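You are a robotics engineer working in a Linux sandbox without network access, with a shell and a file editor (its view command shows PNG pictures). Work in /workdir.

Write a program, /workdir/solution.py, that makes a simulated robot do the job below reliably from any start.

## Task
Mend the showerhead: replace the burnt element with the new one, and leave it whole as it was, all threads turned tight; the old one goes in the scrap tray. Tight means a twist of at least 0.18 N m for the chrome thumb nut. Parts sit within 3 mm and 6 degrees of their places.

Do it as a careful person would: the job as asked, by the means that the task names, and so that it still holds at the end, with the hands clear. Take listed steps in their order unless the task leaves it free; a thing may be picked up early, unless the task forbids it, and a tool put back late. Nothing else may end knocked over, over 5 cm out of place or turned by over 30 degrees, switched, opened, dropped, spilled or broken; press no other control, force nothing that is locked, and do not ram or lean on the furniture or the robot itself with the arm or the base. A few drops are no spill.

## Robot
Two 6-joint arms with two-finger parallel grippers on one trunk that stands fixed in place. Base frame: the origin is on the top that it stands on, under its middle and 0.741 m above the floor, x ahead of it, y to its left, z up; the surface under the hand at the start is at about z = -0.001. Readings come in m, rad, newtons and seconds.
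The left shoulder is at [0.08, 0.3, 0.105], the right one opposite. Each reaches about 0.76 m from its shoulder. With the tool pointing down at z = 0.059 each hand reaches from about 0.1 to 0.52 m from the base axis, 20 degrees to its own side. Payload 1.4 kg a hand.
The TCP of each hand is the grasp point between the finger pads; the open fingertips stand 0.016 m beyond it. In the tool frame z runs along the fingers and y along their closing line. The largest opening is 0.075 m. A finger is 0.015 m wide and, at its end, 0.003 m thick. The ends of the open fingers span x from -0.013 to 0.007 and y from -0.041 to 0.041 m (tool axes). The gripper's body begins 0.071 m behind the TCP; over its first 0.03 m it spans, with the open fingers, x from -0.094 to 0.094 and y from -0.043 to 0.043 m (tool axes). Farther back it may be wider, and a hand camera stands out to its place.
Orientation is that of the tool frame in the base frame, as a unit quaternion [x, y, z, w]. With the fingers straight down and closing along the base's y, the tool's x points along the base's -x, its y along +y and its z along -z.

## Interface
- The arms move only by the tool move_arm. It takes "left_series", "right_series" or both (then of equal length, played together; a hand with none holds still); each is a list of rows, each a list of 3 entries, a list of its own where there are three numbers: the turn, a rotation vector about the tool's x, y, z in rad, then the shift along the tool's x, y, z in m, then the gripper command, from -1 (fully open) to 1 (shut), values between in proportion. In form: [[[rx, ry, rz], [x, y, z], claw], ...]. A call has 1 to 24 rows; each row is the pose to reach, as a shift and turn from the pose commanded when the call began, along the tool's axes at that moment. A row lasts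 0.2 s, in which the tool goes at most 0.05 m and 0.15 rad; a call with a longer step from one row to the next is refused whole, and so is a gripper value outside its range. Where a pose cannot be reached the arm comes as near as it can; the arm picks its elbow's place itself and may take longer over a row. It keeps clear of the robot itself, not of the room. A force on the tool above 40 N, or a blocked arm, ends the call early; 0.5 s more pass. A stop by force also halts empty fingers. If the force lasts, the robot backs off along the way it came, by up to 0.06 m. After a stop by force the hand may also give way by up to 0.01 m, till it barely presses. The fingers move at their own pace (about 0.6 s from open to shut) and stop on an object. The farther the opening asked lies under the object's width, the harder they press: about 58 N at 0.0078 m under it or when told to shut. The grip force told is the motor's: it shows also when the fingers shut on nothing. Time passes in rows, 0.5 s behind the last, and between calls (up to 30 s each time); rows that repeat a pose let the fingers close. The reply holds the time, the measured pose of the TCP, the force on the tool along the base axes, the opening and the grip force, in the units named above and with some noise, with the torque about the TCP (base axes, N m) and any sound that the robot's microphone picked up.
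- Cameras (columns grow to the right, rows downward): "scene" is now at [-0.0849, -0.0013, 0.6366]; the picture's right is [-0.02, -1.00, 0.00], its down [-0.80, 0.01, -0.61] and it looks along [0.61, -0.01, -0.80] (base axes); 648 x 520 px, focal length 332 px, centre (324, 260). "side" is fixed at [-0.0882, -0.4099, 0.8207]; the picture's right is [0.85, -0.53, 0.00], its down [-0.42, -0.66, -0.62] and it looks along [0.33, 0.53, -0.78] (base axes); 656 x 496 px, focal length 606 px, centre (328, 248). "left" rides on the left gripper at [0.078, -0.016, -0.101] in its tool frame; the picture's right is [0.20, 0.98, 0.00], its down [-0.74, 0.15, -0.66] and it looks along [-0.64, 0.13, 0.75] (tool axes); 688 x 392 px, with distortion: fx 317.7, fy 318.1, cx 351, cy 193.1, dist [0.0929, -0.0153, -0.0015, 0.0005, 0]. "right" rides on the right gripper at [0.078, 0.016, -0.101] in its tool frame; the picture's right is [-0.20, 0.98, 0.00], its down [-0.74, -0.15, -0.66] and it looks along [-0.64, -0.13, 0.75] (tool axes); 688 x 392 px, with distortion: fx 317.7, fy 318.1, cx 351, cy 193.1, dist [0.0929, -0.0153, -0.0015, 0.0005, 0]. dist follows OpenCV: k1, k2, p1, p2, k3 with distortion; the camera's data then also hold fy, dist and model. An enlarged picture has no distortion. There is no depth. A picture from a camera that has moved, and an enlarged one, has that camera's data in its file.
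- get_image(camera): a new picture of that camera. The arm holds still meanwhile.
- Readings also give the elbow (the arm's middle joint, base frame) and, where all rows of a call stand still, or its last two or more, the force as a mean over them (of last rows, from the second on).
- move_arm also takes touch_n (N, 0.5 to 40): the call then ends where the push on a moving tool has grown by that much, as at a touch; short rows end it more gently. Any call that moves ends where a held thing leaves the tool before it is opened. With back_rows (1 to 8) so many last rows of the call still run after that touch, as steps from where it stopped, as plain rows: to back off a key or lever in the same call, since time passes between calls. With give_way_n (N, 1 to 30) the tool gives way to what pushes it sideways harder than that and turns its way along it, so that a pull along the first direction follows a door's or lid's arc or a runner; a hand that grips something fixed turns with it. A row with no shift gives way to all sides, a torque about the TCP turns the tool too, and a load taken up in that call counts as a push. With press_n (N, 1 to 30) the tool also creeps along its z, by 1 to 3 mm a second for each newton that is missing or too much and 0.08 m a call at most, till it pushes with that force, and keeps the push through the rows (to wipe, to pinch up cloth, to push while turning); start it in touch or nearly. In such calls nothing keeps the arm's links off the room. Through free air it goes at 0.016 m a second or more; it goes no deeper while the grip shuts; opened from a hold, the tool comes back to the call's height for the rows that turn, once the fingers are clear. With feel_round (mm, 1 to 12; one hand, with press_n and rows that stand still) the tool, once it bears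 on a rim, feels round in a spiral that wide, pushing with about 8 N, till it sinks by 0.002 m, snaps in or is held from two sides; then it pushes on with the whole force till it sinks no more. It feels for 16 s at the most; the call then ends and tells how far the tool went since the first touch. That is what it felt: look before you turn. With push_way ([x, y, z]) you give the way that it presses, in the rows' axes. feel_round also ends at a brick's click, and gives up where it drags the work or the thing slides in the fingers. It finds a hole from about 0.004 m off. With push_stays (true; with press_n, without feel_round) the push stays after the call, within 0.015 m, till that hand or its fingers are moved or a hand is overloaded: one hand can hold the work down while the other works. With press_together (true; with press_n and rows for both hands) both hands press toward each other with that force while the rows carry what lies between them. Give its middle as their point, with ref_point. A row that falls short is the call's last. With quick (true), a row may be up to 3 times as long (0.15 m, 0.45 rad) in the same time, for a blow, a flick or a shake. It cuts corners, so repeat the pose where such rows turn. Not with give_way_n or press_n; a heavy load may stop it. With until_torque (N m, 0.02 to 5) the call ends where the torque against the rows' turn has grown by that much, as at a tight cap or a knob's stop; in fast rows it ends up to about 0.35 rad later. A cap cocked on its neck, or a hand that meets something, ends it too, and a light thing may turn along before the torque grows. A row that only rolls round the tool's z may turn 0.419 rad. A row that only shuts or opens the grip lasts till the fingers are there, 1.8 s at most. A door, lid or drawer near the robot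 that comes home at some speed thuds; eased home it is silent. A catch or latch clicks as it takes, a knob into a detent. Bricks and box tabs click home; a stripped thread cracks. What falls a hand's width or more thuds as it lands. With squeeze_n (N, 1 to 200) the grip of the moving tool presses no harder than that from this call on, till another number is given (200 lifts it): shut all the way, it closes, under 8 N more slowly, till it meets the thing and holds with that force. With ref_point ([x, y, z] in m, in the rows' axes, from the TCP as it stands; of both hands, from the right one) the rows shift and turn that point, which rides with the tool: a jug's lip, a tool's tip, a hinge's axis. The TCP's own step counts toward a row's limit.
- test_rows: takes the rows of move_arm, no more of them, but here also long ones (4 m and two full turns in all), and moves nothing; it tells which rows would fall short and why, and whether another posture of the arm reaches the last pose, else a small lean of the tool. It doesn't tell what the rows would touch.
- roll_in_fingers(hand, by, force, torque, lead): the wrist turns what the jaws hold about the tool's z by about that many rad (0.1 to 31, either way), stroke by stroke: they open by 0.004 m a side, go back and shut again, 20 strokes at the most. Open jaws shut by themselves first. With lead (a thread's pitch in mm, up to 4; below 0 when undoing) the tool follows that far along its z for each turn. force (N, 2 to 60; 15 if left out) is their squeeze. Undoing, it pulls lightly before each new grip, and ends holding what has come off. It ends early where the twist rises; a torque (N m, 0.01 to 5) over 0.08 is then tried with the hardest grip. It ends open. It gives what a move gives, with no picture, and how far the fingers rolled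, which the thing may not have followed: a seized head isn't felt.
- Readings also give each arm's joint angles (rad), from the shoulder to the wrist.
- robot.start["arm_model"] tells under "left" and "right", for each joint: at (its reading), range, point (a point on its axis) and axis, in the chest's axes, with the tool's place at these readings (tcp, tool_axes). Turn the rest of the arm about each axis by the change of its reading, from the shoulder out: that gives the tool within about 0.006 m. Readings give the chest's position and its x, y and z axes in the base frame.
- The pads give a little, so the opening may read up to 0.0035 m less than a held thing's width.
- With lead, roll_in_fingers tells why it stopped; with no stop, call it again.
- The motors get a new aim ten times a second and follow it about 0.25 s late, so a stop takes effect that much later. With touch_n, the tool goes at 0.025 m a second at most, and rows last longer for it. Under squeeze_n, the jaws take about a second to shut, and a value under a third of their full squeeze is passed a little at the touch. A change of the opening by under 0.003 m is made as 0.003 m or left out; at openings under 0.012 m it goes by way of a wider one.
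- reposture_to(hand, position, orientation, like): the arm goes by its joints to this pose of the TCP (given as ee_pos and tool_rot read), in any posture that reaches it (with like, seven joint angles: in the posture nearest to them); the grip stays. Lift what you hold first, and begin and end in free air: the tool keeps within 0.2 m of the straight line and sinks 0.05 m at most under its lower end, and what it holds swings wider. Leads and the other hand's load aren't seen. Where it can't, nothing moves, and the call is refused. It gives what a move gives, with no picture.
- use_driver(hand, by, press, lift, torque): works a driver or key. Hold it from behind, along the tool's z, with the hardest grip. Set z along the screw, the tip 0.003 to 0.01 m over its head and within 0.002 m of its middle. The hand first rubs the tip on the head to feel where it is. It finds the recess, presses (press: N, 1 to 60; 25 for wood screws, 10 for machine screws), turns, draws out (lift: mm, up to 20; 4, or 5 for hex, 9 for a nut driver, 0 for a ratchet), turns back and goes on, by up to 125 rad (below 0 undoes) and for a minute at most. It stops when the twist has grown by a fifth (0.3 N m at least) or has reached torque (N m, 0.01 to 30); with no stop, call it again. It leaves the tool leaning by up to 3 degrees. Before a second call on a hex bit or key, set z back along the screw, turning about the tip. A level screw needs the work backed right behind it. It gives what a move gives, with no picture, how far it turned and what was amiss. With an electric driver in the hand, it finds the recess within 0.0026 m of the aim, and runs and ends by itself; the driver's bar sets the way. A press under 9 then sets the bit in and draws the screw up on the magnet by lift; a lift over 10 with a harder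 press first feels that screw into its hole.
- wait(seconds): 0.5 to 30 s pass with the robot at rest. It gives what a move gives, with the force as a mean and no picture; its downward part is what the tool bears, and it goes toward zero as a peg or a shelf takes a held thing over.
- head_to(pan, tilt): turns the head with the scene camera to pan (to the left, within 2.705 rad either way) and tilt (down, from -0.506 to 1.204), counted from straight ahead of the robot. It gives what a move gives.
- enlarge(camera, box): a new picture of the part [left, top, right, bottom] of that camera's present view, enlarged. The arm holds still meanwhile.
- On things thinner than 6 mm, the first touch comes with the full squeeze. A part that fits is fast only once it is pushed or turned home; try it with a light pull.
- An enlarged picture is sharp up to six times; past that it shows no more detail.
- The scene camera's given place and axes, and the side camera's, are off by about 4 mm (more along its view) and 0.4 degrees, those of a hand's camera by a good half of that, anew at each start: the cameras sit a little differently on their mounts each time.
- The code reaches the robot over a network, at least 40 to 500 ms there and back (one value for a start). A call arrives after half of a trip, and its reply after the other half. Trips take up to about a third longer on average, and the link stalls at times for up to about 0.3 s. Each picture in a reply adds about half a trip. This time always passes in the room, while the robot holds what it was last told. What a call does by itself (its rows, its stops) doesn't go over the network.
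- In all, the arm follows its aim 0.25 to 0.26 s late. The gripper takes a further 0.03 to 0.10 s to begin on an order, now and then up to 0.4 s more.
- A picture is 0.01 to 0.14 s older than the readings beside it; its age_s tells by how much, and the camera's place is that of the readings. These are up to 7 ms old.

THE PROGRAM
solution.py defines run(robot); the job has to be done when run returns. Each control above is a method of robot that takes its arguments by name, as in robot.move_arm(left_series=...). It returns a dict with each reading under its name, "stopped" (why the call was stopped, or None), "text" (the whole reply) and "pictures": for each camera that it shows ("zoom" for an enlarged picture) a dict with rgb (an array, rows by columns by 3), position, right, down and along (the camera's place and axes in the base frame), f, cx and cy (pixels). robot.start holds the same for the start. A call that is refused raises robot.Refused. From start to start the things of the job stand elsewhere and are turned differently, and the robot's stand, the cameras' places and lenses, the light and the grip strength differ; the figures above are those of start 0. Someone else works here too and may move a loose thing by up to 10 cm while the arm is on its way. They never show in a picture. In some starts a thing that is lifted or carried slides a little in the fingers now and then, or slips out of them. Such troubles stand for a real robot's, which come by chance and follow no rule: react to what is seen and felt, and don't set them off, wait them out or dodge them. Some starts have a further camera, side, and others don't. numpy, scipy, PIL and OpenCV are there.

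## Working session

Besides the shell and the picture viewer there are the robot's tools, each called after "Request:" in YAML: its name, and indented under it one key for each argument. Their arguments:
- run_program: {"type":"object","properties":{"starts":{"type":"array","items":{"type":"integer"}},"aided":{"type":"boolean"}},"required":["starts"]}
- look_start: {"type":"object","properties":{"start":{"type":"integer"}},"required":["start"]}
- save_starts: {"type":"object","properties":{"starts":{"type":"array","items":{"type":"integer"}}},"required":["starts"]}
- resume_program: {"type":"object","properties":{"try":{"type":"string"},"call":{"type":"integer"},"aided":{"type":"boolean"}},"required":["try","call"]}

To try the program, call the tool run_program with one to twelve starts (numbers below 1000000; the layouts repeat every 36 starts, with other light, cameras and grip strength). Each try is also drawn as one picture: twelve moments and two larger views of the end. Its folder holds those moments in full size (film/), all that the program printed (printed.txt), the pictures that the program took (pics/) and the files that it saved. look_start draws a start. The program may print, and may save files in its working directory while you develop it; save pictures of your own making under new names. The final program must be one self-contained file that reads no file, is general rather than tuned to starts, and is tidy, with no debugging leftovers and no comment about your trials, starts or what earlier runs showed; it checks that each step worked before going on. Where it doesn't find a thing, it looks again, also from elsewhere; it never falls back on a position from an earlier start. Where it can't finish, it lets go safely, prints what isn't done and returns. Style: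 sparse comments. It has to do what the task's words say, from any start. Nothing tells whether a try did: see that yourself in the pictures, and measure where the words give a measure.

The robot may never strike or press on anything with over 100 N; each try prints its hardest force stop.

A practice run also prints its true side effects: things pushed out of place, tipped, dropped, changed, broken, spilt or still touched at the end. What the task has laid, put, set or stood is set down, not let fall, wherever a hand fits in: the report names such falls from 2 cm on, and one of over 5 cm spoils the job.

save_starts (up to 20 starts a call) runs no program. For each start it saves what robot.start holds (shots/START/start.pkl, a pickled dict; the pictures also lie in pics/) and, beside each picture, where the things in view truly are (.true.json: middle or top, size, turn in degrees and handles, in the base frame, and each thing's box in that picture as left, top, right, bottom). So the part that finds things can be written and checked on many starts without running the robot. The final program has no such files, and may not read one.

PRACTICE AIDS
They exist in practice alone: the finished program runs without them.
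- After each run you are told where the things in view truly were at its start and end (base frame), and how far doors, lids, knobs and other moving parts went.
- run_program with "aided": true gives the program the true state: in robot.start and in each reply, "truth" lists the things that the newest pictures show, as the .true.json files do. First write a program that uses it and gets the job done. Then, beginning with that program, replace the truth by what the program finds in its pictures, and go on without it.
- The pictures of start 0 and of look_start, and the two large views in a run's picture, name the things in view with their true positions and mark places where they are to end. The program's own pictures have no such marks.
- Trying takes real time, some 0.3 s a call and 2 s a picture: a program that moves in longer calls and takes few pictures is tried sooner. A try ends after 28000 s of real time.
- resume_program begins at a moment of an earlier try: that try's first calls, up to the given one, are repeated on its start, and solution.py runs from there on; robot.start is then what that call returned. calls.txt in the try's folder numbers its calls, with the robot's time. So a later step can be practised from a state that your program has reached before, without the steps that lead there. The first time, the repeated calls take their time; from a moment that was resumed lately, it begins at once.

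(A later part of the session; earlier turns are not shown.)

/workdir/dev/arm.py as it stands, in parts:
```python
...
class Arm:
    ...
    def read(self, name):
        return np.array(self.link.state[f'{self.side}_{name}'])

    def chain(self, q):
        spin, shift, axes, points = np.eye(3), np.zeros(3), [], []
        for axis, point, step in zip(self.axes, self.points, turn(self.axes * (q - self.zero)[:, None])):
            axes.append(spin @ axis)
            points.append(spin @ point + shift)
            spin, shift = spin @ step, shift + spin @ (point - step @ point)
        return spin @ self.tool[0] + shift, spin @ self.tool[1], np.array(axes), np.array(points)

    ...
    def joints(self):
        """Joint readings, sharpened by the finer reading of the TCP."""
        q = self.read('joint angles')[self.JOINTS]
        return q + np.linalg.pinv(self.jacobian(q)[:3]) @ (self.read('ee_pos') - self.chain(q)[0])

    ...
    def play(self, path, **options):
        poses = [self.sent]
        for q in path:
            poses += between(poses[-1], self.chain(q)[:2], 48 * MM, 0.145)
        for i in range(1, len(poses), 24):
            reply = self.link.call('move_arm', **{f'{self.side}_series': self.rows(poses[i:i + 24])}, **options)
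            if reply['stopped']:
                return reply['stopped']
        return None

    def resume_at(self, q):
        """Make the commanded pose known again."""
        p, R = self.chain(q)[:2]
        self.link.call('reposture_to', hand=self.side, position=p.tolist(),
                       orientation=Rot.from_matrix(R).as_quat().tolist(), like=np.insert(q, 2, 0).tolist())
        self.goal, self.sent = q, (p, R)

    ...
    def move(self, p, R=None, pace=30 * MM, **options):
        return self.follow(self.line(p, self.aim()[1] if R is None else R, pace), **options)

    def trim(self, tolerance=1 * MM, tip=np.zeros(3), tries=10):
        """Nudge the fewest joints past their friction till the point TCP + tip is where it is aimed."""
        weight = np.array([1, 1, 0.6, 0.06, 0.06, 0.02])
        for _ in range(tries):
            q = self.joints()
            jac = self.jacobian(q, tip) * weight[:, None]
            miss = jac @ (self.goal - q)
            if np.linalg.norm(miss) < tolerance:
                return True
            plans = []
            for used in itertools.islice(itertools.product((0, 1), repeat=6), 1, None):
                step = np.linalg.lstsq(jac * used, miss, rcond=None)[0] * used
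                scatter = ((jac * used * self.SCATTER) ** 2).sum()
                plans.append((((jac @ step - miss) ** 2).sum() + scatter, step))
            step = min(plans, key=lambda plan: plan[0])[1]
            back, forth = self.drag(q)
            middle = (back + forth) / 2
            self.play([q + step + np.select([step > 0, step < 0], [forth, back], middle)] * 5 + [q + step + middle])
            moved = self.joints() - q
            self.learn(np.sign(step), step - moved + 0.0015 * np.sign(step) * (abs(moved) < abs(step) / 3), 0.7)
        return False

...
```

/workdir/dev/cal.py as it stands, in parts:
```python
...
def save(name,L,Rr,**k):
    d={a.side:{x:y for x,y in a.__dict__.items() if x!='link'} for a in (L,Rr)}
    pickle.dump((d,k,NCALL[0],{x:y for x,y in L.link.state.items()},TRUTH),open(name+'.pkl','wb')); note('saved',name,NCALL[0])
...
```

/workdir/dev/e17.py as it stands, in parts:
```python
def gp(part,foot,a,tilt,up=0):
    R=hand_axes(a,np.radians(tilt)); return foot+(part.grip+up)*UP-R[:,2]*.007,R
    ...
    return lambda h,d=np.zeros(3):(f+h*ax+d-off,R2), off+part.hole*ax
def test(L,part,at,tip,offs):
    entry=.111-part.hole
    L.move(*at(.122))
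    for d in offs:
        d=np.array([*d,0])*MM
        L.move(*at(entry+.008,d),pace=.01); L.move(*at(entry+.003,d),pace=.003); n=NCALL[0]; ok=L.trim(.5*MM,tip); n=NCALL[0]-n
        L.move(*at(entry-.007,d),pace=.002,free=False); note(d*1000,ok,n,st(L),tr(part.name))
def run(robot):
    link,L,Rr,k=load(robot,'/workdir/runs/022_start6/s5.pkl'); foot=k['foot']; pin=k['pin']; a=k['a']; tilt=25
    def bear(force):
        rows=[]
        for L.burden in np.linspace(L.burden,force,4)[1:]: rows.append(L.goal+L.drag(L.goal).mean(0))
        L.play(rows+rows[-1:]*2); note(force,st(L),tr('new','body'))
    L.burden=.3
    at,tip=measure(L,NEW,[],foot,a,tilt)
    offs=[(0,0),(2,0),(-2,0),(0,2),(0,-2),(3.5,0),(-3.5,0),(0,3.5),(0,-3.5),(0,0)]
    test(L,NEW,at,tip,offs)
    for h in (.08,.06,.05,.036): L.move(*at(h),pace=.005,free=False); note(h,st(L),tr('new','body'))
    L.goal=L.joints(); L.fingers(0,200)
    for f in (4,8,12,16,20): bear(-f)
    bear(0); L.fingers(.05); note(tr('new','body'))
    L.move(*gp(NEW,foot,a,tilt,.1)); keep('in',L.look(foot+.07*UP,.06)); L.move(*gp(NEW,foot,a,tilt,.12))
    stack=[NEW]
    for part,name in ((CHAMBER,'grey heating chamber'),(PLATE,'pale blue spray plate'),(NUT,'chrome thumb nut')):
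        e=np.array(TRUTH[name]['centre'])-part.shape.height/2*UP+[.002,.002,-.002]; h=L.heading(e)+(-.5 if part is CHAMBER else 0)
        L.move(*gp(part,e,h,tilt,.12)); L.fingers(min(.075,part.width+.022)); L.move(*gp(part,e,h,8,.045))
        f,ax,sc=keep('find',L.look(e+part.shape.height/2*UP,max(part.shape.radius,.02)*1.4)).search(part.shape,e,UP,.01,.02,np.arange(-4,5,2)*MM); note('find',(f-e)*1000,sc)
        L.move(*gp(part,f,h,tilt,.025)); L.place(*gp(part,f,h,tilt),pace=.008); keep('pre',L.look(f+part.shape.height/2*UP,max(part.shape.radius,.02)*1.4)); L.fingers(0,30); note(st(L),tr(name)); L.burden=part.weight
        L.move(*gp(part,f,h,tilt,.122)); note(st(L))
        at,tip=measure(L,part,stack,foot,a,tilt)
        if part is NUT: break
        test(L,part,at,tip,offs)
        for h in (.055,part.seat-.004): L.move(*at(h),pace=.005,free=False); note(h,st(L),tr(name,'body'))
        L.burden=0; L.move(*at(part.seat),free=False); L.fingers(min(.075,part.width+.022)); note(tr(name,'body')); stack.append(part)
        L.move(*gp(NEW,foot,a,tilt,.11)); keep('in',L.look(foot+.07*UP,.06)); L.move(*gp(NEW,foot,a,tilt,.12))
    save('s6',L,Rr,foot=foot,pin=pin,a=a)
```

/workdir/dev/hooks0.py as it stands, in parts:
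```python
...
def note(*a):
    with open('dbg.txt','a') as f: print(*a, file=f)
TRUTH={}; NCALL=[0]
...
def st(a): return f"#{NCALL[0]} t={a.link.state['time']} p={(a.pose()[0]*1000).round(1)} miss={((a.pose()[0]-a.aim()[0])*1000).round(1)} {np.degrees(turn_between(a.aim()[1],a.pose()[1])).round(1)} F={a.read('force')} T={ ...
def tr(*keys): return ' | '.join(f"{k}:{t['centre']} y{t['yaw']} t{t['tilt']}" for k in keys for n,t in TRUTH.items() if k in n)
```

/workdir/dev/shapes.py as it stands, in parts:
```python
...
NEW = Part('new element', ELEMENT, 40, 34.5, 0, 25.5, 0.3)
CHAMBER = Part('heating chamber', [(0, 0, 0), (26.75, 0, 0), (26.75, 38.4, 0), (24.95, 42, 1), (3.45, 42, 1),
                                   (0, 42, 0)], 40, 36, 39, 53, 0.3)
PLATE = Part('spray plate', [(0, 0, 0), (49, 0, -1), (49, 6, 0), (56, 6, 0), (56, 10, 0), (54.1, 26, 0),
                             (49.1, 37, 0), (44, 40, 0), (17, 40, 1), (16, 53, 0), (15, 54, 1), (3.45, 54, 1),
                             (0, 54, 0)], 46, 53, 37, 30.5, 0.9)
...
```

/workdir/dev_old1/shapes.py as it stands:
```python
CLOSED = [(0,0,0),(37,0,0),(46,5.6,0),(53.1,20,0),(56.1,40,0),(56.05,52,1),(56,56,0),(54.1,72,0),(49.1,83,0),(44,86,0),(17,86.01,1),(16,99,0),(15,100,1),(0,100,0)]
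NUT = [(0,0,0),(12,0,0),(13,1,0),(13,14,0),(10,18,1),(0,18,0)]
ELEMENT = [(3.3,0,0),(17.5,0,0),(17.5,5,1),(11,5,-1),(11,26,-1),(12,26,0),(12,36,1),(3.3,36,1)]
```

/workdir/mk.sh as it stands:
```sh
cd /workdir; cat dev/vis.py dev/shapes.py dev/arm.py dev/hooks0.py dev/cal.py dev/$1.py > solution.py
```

```bash
cd /workdir
python3 - <<'EOF'
s=open('dev/arm.py').read()
s=s.replace("""            if reply['stopped']:
                return reply['stopped']
""","""            if reply['stopped']:
                self.goal = self.joints()
                self.sent = self.chain(self.goal)[:2]
                return reply['stopped']
""")
s=s.replace("weight = np.array([1, 1, 0.6, 0.06, 0.06, 0.02])","weight = np.array([1, 1, 0.4, 0.04, 0.04, 0.02])")
open('dev/arm.py','w').write(s)
s=open('dev/e17.py').read()
s=s.replace("    test(L,NEW,at,tip,offs)","    test(L,NEW,at,tip,offs[:1])").replace("(.08,.06,.05,.036)","(.05,.036)")
s=s.replace("    for f in (4,8,12,16,20): bear(-f)","    save('s5b',L,Rr,foot=foot,pin=pin,a=a)\n    for f in (16,22,26,30,34,38):\n        bear(-f)\n        if 'heard' in link.state and link.state['heard']!='pop': break")
s=s.replace("        test(L,part,at,tip,offs)","        test(L,part,at,tip,offs[:1] if part is CHAMBER else offs[:5]+offs[:1])")
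s=s.replace("(PLATE,'pale blue spray plate'),","(PLATE,'pale blue spray plate'),(PLATE,'pale blue spray plate'),")
s=s.replace("        e=np.array(TRUTH[name]","        if part in stack: continue\n        e=np.array(TRUTH[name]")
s=s.replace("        L.move(*gp(part,f,h,tilt,.122)); note(st(L))","        stop=L.move(*gp(part,f,h,tilt,.122),pace=.012); note(st(L),tr(name))\n        if stop: L.burden=0; L.resume_at(L.goal); continue")
open('dev/e18.py','w').write(s)
EOF
sh mk.sh e18
```

```text
(no output)
```

Request:
resume_program:
  try: "022_start6"
  call: 295
  aided: true

```text
start 6: the program ran to its end; ended at 995 s after 143 calls; force stops 0; side effects: sh body is still touched; sh nut is still touched; picture: runs/024_start6/film.png
truly, at the start (base frame, m): shower head body middle [0.273, -0.012, 0.052], turned -106.0 degrees; pale blue spray plate middle [0.281, 0.015, 0.07], turned -106.0 degrees; new element middle [0.281, 0.213, 0.019], turned 70.0 degrees; chrome thumb nut middle [0.281, 0.015, 0.106], turned -106.0 degrees; scrap tray inside top [0.312, -0.269, 0.001], turned -58.0 degrees; scrap tray middle [0.312, -0.269, 0.003], turned -58.0 degrees; shower parts tray middle [0.302, 0.242, 0.003], turned -107.0 degrees; shower head leaflet middle [0.582, 0.006, 0.129], turned -86.0 degrees
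truly, at the end (base frame, m): shower head body middle [0.268, 0.007, 0.052], turned -111.0 degrees; grey heating chamber middle [0.277, 0.033, 0.058], turned -75.0 degrees; pale blue spray plate middle [0.277, 0.033, 0.07], turned -116.0 degrees; new element middle [0.278, 0.033, 0.055], turned 41.0 degrees; chrome thumb nut middle [0.294, 0.087, 0.12], turned -152.0 degrees; burnt element middle [0.299, -0.276, 0.019], turned -153.0 degrees; scrap tray inside top [0.312, -0.269, 0.001], turned -58.0 degrees; shower parts tray middle [0.302, 0.242, 0.003], turned -107.0 degrees; scrap tray middle [0.312, -0.269, 0.003], turned -58.0 degrees; shower head leaflet middle [0.582, 0.006, 0.129], turned -86.0 degrees
```

```bash
cd /workdir && cat > lg.sh <<'EOF'
cat runs/$1*/dbg.txt | sed 's/  */ /g; s/ gf=[0-9.]*//; s/ t=[0-9.]*//; s/new element/new/; s/\(grey \)*heating chamber/cup/; s/\(pale blue \)*spray plate/plate/; s/\(chrome \)*thumb nut/nut/'
EOF
sh lg.sh 024 | sed 's/ T=\[[^]]*\]//' | cut -c1-170
```

```text
body [280.6105 34.1187 -4.8532] [0.1272 0.036 ] 0.76 held [294.6522 98.6013 114.0313] [-0.2167 -0.3918 -3.6085] [-0.1221 -0.1332] 0.69 new:[0.291, 0.097, 0.134] y40.0 t0
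[0. 0. 0.] True 6 #308 p=[279.6 36.9 140.3] miss=[ 0.2 -0.1 -3.3] [0.1 0.4 0. ] F=[ 0.2 0.4 -1.3] w=0.0259 new:[0.279, 0.033, 0.115] y41.0 t0
0.05 #309 p=[278.8 36.7 90.6] miss=[-0.4 -0.3 1. ] [-0.2 0.2 -0. ] F=[ 1.1 -0.4 -0.1] w=0.0259 new:[0.278, 0.032, 0.065] y40.0 t2 | body:[0.268, 0.006, 0.052] y-112.0 t0
0.036 #310 p=[278.6 36.4 81. ] miss=[-0.6 -0.6 5.4] [-0.4 0.1 -0.1] F=[-1. 0.7 3.1] w=0.0259 new:[0.278, 0.032, 0.056] y40.0 t1 | body:[0.268, 0.006, 0.052] y-112.0 t0
saved s5b 311
-16 #312 p=[277.2 38.5 79.1] miss=[-1.4 2.1 -1.9] [ 0.7 0.3 -0. ] F=[ 0.6 -0.4 10.7] w=0.0259 new:[0.278, 0.033, 0.056] y40.0 t1 | body:[0.268, 0.006, 0.052] y-112.0 t0
MSG 313 heard snap
-22 #313 p=[276.1 39.5 76.8] miss=[-2.5 3.1 -4.2] [ 1. 0.5 -0.1] F=[ 1.1 -1.4 17.5] w=0.0259 new:[0.278, 0.033, 0.055] y40.0 t1 | body:[0.268, 0.006, 0.052] y-112.0 t0
0 #314 p=[278.1 36.4 80.1] miss=[-0.5 0. -0.9] [-0. 0. -0.1] F=[ 1.2 -1.4 0.3] w=0.0259 new:[0.278, 0.033, 0.055] y40.0 t1 | body:[0.268, 0.006, 0.052] y-112.0 t0
new:[0.278, 0.032, 0.055] y40.0 t0 | body:[0.268, 0.006, 0.052] y-112.0 t0
find [-1.2028 -1.1408 0.6168] 0.7284686640088923
#326 p=[265.5 300.6 42.2] miss=[ 0.3 -0.7 0.3] [ 0. -0.2 -0.1] F=[ 0.5 -0.5 -0.3] w=0.0529 cup:[0.267, 0.298, 0.022] y-54.0 t0
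#327 p=[263.3 300.4 161.5] miss=[-1.9 -0.9 -2.5] [-0.1 0.6 0. ] F=[-1. 0.4 -1.5] w=0.0529 cup:[0.263, 0.298, 0.141] y-54.0 t1
body [279.1579 34.1865 -4.8063] [ 0.1422 -0.0996] 0.64 held [302.4423 106.2489 112.92 ] [-0.9161 0.6624 -1.4123] [ 0.2447 -0.7863] 0.7 cup:[0.301, 0.104, 0.136] y-75.0 t1
[0. 0. 0.] True 6 #340 p=[278.3 36.8 103.7] miss=[ 0.1 0.6 -0.2] [ 0.3 -0.2 0.1] F=[ 0. 0.2 -0.6] w=0.0529 cup:[0.277, 0.032, 0.083] y-75.0 t0
0.055 #341 p=[278.6 36.7 93.5] miss=[ 0.4 0.5 -0.4] [ 0.2 -0.3 0.1] F=[-0.2 0.1 -0.9] w=0.0529 cup:[0.277, 0.032, 0.072] y-75.0 t0 | body:[0.268, 0.006, 0.052] y-111.0 t0
0.036000000000000004 #342 p=[278.3 36. 78.8] miss=[ 0.2 -0.3 3.8] [ 0. -0.3 0.1] F=[1.5 0.1 0.7] w=0.0528 cup:[0.277, 0.032, 0.058] y-75.0 t0 | body:[0.268, 0.006, 0.052]
cup:[0.277, 0.032, 0.058] y-75.0 t0 | body:[0.268, 0.006, 0.052] y-111.0 t0
find [-0.4058 -1.0347 -0.49 ] 0.8228205674365792
#356 p=[365.4 256.7 58.2] miss=[ 0.7 -0.6 0.4] [-0.3 -0.2 -0.1] F=[ 0.4 0.3 -0.9] w=0.0302 plate:[0.366, 0.256, 0.028] y-65.0 t0
#357 p=[365.2 257. 179.8] miss=[ 0.5 -0.4 -0. ] [-0.3 -0.4 -0.1] F=[-1.3 1. -1.1] w=0.0302 plate:[0.365, 0.256, 0.149] y-65.0 t0
body [277.6468 35.3314 -4.3333] [ 0.5997 -0.3627] 0.25 held [323.589 121.9764 117.3113] [-0.9915 0.9074 -0.5448] [ 0.0106 -0.5253] 0.59 plate:[0.321, 0.121, 0.146] y-108.
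[0. 0. 0.] True 3 #367 p=[279.4 36. 121.1] miss=[ 1.3 -0.5 -1.5] [ 0.1 -0.4 0.1] F=[ 0. -1.3 -0.8] w=0.0302 plate:[0.277, 0.032, 0.089] y-108.0 t0
[2. 0. 0.] True 9 #379 p=[280.3 35.5 122.6] miss=[ 0.2 -1. 0. ] [-0.3 -0.3 -0.3] F=[ 0.1 0. -1.2] w=0.0302 plate:[0.278, 0.032, 0.091] y-109.0 t0
[-2. 0. 0.] True 5 #387 p=[278.8 35.4 126.7] miss=[ 2.7 -1. 4.2] [-0.5 -1. 0.1] F=[-0.2 1.8 -0.3] w=0.0302 plate:[0.277, 0.032, 0.095] y-108.0 t1
[0. 2. 0.] True 4 #394 p=[279.4 37. 125.3] miss=[ 1.4 -1.5 2.7] [-0.6 -0.5 0.4] F=[-1.3 1.1 -1.6] w=0.0301 plate:[0.277, 0.032, 0.094] y-108.0 t1
[ 0. -2. 0.] True 2 #399 p=[278.5 34.9 123.8] miss=[0.4 0.5 1.2] [-0. -0.1 0. ] F=[-0.2 0. -0.7] w=0.0301 plate:[0.277, 0.032, 0.092] y-108.0 t0
[0. 0. 0.] True 7 #409 p=[279.6 35.3 122. ] miss=[ 1.5 -1.2 -0.6] [-0.2 -0.2 0.2] F=[-0.2 -1.4 -0.4] w=0.0301 plate:[0.278, 0.031, 0.09] y-109.0 t0
0.055 #410 p=[278.9 35.8 109.1] miss=[ 0.9 -0.8 -1.5] [-0.2 -0.2 0.2] F=[-0.2 0.6 -1.4] w=0.0289 plate:[0.278, 0.032, 0.077] y-116.0 t1 | body:[0.268, 0.006, 0.052] y-111
0.041999999999999996 #411 p=[278.9 35.7 102.3] miss=[ 1.1 -0.9 4.8] [-0.3 -0.4 0.2] F=[ 1.1 -0.8 -0.2] w=0.0289 plate:[0.278, 0.032, 0.071] y-116.0 t1 | body:[0.268, 0.00
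plate:[0.277, 0.033, 0.07] y-116.0 t0 | body:[0.268, 0.006, 0.052] y-111.0 t0
find [-2.6587 -0.9787 2.1672] 0.5305986678926686
#434 p=[347.9 151.2 22. ] miss=[ 0.2 -2.2 1.5] [-0.4 0. -0.2] F=[-0.7 0.8 0.7] w=0.0246 nut:[0.351, 0.148, 0.01] y-129.0 t0
#435 p=[351.1 150. 135.7] miss=[ 3.4 -3.4 -6.8] [-0.2 0.4 -0.2] F=[ 0.3 0.3 -0.8] w=0.0246 nut:[0.353, 0.147, 0.123] y-129.0 t1
body [278.9664 34.2795 -4.7974] [0.0233 0.0695] 0.63 held [293.3076 91.5652 110.931 ] [-2.1584 1.4219 -3.0212] [ 0.2901 -0.4048] 0.38 nut:[0.294, 0.087, 0.12] y-152.0 t0
saved s6 438
```

```bash
cd /workdir && cat mk.sh lg.sh && wc -l dev/*.py
```

```text
cd /workdir; cat dev/vis.py dev/shapes.py dev/arm.py dev/hooks0.py dev/cal.py dev/$1.py > solution.py
cat runs/$1*/dbg.txt | sed 's/  */ /g; s/ gf=[0-9.]*//; s/ t=[0-9.]*//; s/new element/new/; s/\(grey \)*heating chamber/cup/; s/\(pale blue \)*spray plate/plate/; s/\(chrome \)*thumb nut/nut/'
  243 dev/arm.py
  109 dev/base.py
   48 dev/cal.py
   18 dev/e1.py
   37 dev/e10.py
   38 dev/e11.py
   23 dev/e12.py
   33 dev/e13.py
   36 dev/e14.py
   36 dev/e15.py
   43 dev/e16.py
   49 dev/e17.py
   54 dev/e18.py
   29 dev/e2.py
   22 dev/e3.py
   15 dev/e4.py
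   11 dev/e5.py
   13 dev/e6.py
   25 dev/e7.py
   22 dev/e8.py
   23 dev/e9.py
   17 dev/hooks0.py
   26 dev/shapes.py
   65 dev/util.py
  200 dev/vis.py
 1235 total
```

```bash
cd /workdir && cat dev/vis.py dev/shapes.py
```

```text
import itertools
import numpy as np, cv2
from scipy.optimize import least_squares
from scipy.spatial.transform import Rotation as Rot
UP = np.array([0.0, 0.0, 1.0])
MM = 1e-3


def unit(v):
    return v / np.linalg.norm(v, axis=-1, keepdims=True)


def turn(v):
    return Rot.from_rotvec(v).as_matrix()


class Shape:
    """Solid of revolution. An outline lists (radius, height, crease shows) in mm, anticlockwise."""

    CELL = 0.2 * MM

    def __init__(self, *outlines):
        self.outlines = [np.array(o, float) * [MM, MM, 1] for o in outlines]
        corners = np.vstack(self.outlines)
        self.radius, self.height = corners[:, :2].max(0)
        solid = np.zeros((int(self.height / self.CELL) + 8, int(self.radius / self.CELL) + 4), np.uint8)
        for o in self.outlines:
            cv2.fillPoly(solid, [np.round(o[:, :2] / self.CELL + [0, 3]).astype(np.int32)], 1)
        self.solid = cv2.erode(solid, np.ones((5, 5), np.uint8))

    def edges(self, eye, foot, axis, spacing):
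        """Points and tangents of the contours and creases seen from eye."""
        ez = (eye - foot) @ axis
        ex = eye - foot - ez * axis
        rho = np.linalg.norm(ex)
        points, tangents = [], []
        for o in self.outlines:
            side = np.roll(o[:, :2], -1, 0) - o[:, :2]
            gain = side[:, 1] * rho
            bias = -side[:, 1] * o[:, 0] - side[:, 0] * (ez - o[:, 1])
            for i, (r, h, crease) in enumerate(o):
                if crease < 0:
                    continue
                if r > 0:
                    phi = np.linspace(-np.pi, np.pi, int(2 * np.pi * r / spacing) + 8, endpoint=False)
                    before, after = (gain[k] * np.cos(phi) + bias[k] > 0 for k in (i - 1, i))
                    convex = side[i - 1, 0] * side[i, 1] > side[i - 1, 1] * side[i, 0]
                    phi = phi[(before != after) & convex | before & after & (crease > 0)]
                    points.append(np.c_[r * np.cos(phi), r * np.sin(phi), np.full(len(phi), h)])
                    tangents.append(np.c_[-np.sin(phi), np.cos(phi), 0 * phi])
                if abs(bias[i]) < abs(gain[i]) and r + side[i, 0] / 2 > 0:
                    n = int(np.hypot(*side[i]) / spacing) + 1
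                    rh = o[i, :2] + np.outer((np.arange(n) + 0.5) / n, side[i])
                    c = -bias[i] / gain[i]
                    for s in (np.sqrt(1 - c * c), -np.sqrt(1 - c * c)):
                        spread = np.array([[c, s, 0], [0, 0, 1]])
                        points.append(rh @ spread)
                        tangents.append(np.tile(unit(side[i]) @ spread, (n, 1)))
        points, tangents = np.vstack(points), np.vstack(tangents)
        ray = unit([rho, 0, ez] - points)
        share = np.cumsum(np.linalg.norm(np.cross(tangents, ray), axis=1))
        keep = np.diff(np.floor(share), prepend=0) > 0
        points, tangents, ray = points[keep], tangents[keep], ray[keep]
        way = np.linspace(0.06, 1, 50) ** 2 * np.hypot(2 * self.radius, self.height)
        probe = points[:, None] + ray[:, None] * way[:, None]
        col = np.hypot(probe[..., 0], probe[..., 1]) / self.CELL + 0.5
        row = probe[..., 2] / self.CELL + 3.5
        rows, cols = self.solid.shape
        seen = ~self.solid[row.clip(0, rows - 1).astype(int), col.clip(0, cols - 1).astype(int)].any(1)
        frame = np.array([ex / rho, np.cross(axis, ex / rho), axis])
        return foot + points[seen] @ frame, tangents[seen] @ frame


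class Fingertips:
    """Outline of the open fingers as the hand's camera sees it, in the tool frame."""

    height = 0.0
    CORNERS = np.array([(-17.8, 37.5, 0), (-4.55, 37.5, 14.86), (6.3, 37.5, 14.86), (6.3, 40.2, 14.86),
                        (6.3, 42.15, 4)]) * MM

    def edges(self, eye, foot, axis, spacing):
        points, tangents = [], []
        for corners in (self.CORNERS, self.CORNERS * [1, -1, 1]):
            for a, b, n in zip(corners, corners[1:], (14, 8, 4, 14)):
                points.append(a + np.outer((np.arange(n) + 0.5) / n, b - a))
                tangents.append(np.tile(unit(b - a), (n, 1)))
        return foot + np.vstack(points), np.vstack(tangents)


def camera_pose(picture):
    axes = Rot.from_matrix([picture['right'], picture['down'], picture['along']]).as_matrix()
    return np.array(picture['position'], float), axes


class View:
    """An undistorted picture, with its camera's pose corrected by a turn and a shift."""

    def __init__(self, picture, spin=np.eye(3), shift=np.zeros(3)):
        self.rgb = np.ascontiguousarray(picture['rgb'])
        eye, axes = camera_pose(picture)
        self.eye, self.axes = spin @ eye + shift, axes @ spin.T
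        self.f = picture['f']
        self.centre = np.array([picture['cx'], picture['cy']]) - 0.5
        self.size = np.array(self.rgb.shape[1::-1])
        tone = np.log(cv2.GaussianBlur(self.rgb.astype(np.float32), (0, 0), 0.8) + 40)
        self.tone = tone @ np.float32([[0.33, 1, -0.6], [0.34, 0, 1.2], [0.33, -1, -0.6]])

    def pixels(self, points):
        y = (np.asarray(points) - self.eye) @ self.axes.T
        return self.f * y[..., :2] / np.maximum(y[..., 2:], 1e-3) + self.centre

    def rays(self, pixels):
        xy = (np.asarray(pixels, float) - self.centre) / self.f
        return unit(np.concatenate([xy, np.ones_like(xy[..., :1])], -1) @ self.axes)

    def on_level(self, pixels, z):
        ray = self.rays(pixels)
        return self.eye + ray * (z - self.eye[2]) / ray[..., 2:]

    def inside(self, pixels, margin=0):
        return ((pixels >= margin) & (pixels <= self.size - 1 - margin)).all(-1)

    def outline(self, shape, foot, axis, spacing=4.0):
        reach = np.linalg.norm(foot + axis * shape.height / 2 - self.eye)
        points, tangents = shape.edges(self.eye, foot, axis, spacing * reach / self.f)
        at = self.pixels(points)
        along = unit(self.pixels(points + 1e-5 * tangents) - at)
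        return points, at, along[:, ::-1] * [1, -1]

    def nearest_edges(self, at, normal, reach):
        """Offset along each normal to the likeliest image edge, and that edge's weight."""
        n = int(2 * reach) + 3
        steps = np.arange(-n - 1, n + 2)
        grid = at[:, None] + normal[:, None] * steps[:, None]
        along = (normal[:, ::-1] * [1, -1])[:, None]
        lines = [cv2.remap(self.tone, (grid + k * along).astype(np.float32), None, cv2.INTER_LINEAR,
                           borderMode=cv2.BORDER_REPLICATE) for k in (-2, 0, 2)]
        line = sum(lines) / 3
        across = np.linalg.norm(line[:, 2:] - line[:, :-2], axis=2) / 2
        skew = np.linalg.norm(lines[2] - lines[0], axis=2)[:, 2:-2] / 4
        a, b, c = across[:, :-2], across[:, 1:-1], across[:, 2:]
        offset = steps[2:-2] + 0.5 * (c - a) / np.maximum(2 * b - a - c, 1e-6)
        weight = (b >= a) * (b > c) * b ** 2 / (b ** 2 + 0.02 ** 2 + (3 * skew) ** 2)
        best = (weight * b ** 0.3 * np.exp(-0.5 * (offset / reach) ** 2)).argmax(1)
        pick = np.arange(len(at)), best
        return offset[pick].clip(-n, n), weight[pick]

    def fit(self, shape, foot, axis, play=5 * MM, lean=0.05, reach=6.0):
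        """Refine a pose on the image's edges; play and lean say how far off it may be."""
        mid = shape.height / 2
        start, axis0 = foot + mid * axis, axis
        centre = start.copy()
        prior = np.diag(np.r_[np.ones(3) / play, np.ones(3) / lean] ** 2)
        for width in np.r_[np.geomspace(reach, 1.5, 6), 1.5, 1.5]:
            points, at, normal = self.outline(shape, centre - mid * axis, axis)
            ok = self.inside(at, 4)
            if ok.sum() < 12:
                return foot, axis0, 0.0
            points, at, normal = points[ok], at[ok], normal[ok]
            offset, weight = self.nearest_edges(at, normal, width)
            slope = np.stack([((self.pixels(points + 1e-6 * e) - at) * normal).sum(1) for e in np.eye(3)], 1) * 1e6
            jac = np.c_[slope, np.cross(points - centre, slope)]
            pull = prior @ np.r_[start - centre, np.cross(axis, axis0)]
            step = np.zeros(6)
            for scale in np.geomspace(width, max(0.7, width / 3), 4):
                w = 0.5 * weight / (1 + ((offset - jac @ step) / scale) ** 2) ** 2
                step = np.linalg.solve(jac.T * w @ jac + prior, jac.T * w @ offset + pull)
            centre, axis = centre + step[:3], turn(step[3:]) @ axis
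        self.dbg = (points, at, normal, offset, weight, jac.T * w @ jac)
        return centre - mid * axis, axis, float(np.mean(weight * np.exp(-0.5 * (offset - jac @ step) ** 2)))

    def search(self, shape, foot, axis, play, lean=0.05, depths=(0.0,)):
        """Slide the outline over the image, within play of foot, and fit the best matches."""
        shrink, ways = 3, 12
        lift = axis * shape.height / 2
        reach = np.linalg.norm(foot + lift - self.eye)
        n = int(play / reach * self.f / shrink) + 1
        tone = cv2.resize(self.tone, None, fx=1 / shrink, fy=1 / shrink, interpolation=cv2.INTER_AREA)
        gx, gy = cv2.Sobel(tone, -1, 1, 0) / 8, cv2.Sobel(tone, -1, 0, 1) / 8
        maps = []
        for angle in np.arange(ways) * np.pi / ways:
            across = ((gx * np.cos(angle) + gy * np.sin(angle)) ** 2).sum(2)
            skew = ((gy * np.cos(angle) - gx * np.sin(angle)) ** 2).sum(2)
            match = (across / (across + 9 * skew + 0.04 ** 2)).astype(np.float32)
            maps.append(np.pad(cv2.GaussianBlur(match, (0, 0), 1), 2 * n + 2, constant_values=0.1))
        guesses = []
        for depth in depths:
            centre = self.eye + (foot + lift - self.eye) * (1 + depth / reach)
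            _, at, normal = self.outline(shape, centre - lift, axis, 6)
            ok = self.inside(at, -n * shrink)
            cells = np.round((at[ok] + 0.5) / shrink - 0.5).astype(int) + n + 2
            way = np.round(np.arctan2(normal[ok, 1], normal[ok, 0]) / np.pi * ways).astype(int) % ways
            votes = np.zeros((2 * n + 1, 2 * n + 1), np.float32)
            for (x, y), k in zip(cells, way):
                votes += maps[k][y:y + 2 * n + 1, x:x + 2 * n + 1] / len(way)
            for y, x in np.argwhere((votes == cv2.dilate(votes, np.ones((5, 5)))) & (votes > 0.8 * votes.max())):
                ray = self.rays(self.pixels(centre) + shrink * np.array([x - n, y - n]))
                guesses.append((votes[y, x], self.eye + ray * (reach + depth) - lift))
        starts = [guess for _, guess in sorted(guesses, key=lambda g: -g[0])[:4]] + [foot]
        return max((self.fit(shape, start, axis, min(play, 10 * MM), lean) for start in starts), key=lambda r: r[2])


CLOSED = [(0,0,0),(37,0,0),(46,5.6,0),(53.1,20,0),(56.1,40,0),(56.05,52,1),(56,56,0),(54.1,72,0),(49.1,83,0),(44,86,0),(17,86.01,1),(16,99,0),(15,100,1),(0,100,0)]
class Part:
    """Heights in mm: grip and hole above its own foot, seat above the body's foot. Weight in N."""

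    def __init__(self, name, outline, seat, grip, hole, width, weight):
        self.name, self.shape, self.weight = name, Shape(outline), weight
        self.seated = [(r, h + seat, crease) for r, h, crease in outline]
        self.seat, self.grip, self.hole, self.width = seat * MM, grip * MM, hole * MM, width * MM


BODY = [(0, 0, 0), (37, 0, 0), (46, 5.6, 0), (53.1, 20, 0), (56, 40, 0), (56, 52, 0), (53.6, 52, 1), (52, 52, 1),
        (49.6, 52, 0), (49.6, 40, 0), (22.15, 40, 0), (22.15, 46.2, 1), (19.3, 46.2, 0), (19.3, 40, 0),
        (14.7, 40, 1), (13.2, 40, 1), (8.7, 40, 1), (7.2, 40, 1), (2.65, 40, 0), (2.65, 110, 0), (1.5, 111, 0),
        (0, 111, 0)]
ELEMENT = [(0, 0, 0), (18, 0, 0), (18.5, 0.5, 0), (18.5, 5.35, 0), (17.85, 6, 1), (12, 6, -1), (12, 26.4, -1),
           (13.5, 26.4, 0), (13.5, 35.35, 0), (12.85, 36, 1), (4.1, 36, 1), (0, 36, 0)]
OLD = Part('burnt element', ELEMENT, 40, 34.5, 0, 25.5, 0.3)
NEW = Part('new element', ELEMENT, 40, 34.5, 0, 25.5, 0.3)
CHAMBER = Part('heating chamber', [(0, 0, 0), (26.75, 0, 0), (26.75, 38.4, 0), (24.95, 42, 1), (3.45, 42, 1),
                                   (0, 42, 0)], 40, 36, 39, 53, 0.3)
PLATE = Part('spray plate', [(0, 0, 0), (49, 0, -1), (49, 6, 0), (56, 6, 0), (56, 10, 0), (54.1, 26, 0),
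                             (49.1, 37, 0), (44, 40, 0), (17, 40, 1), (16, 53, 0), (15, 54, 1), (3.45, 54, 1),
                             (0, 54, 0)], 46, 53, 37, 30.5, 0.9)
NUT = Part('thumb nut', [(0, 0, 0), (12.5, 0, 0), (12.5, 13.5, 0), (9.75, 18, 1), (0, 18, 0)], 100, 13, 0, 24.6, 0.3)
```

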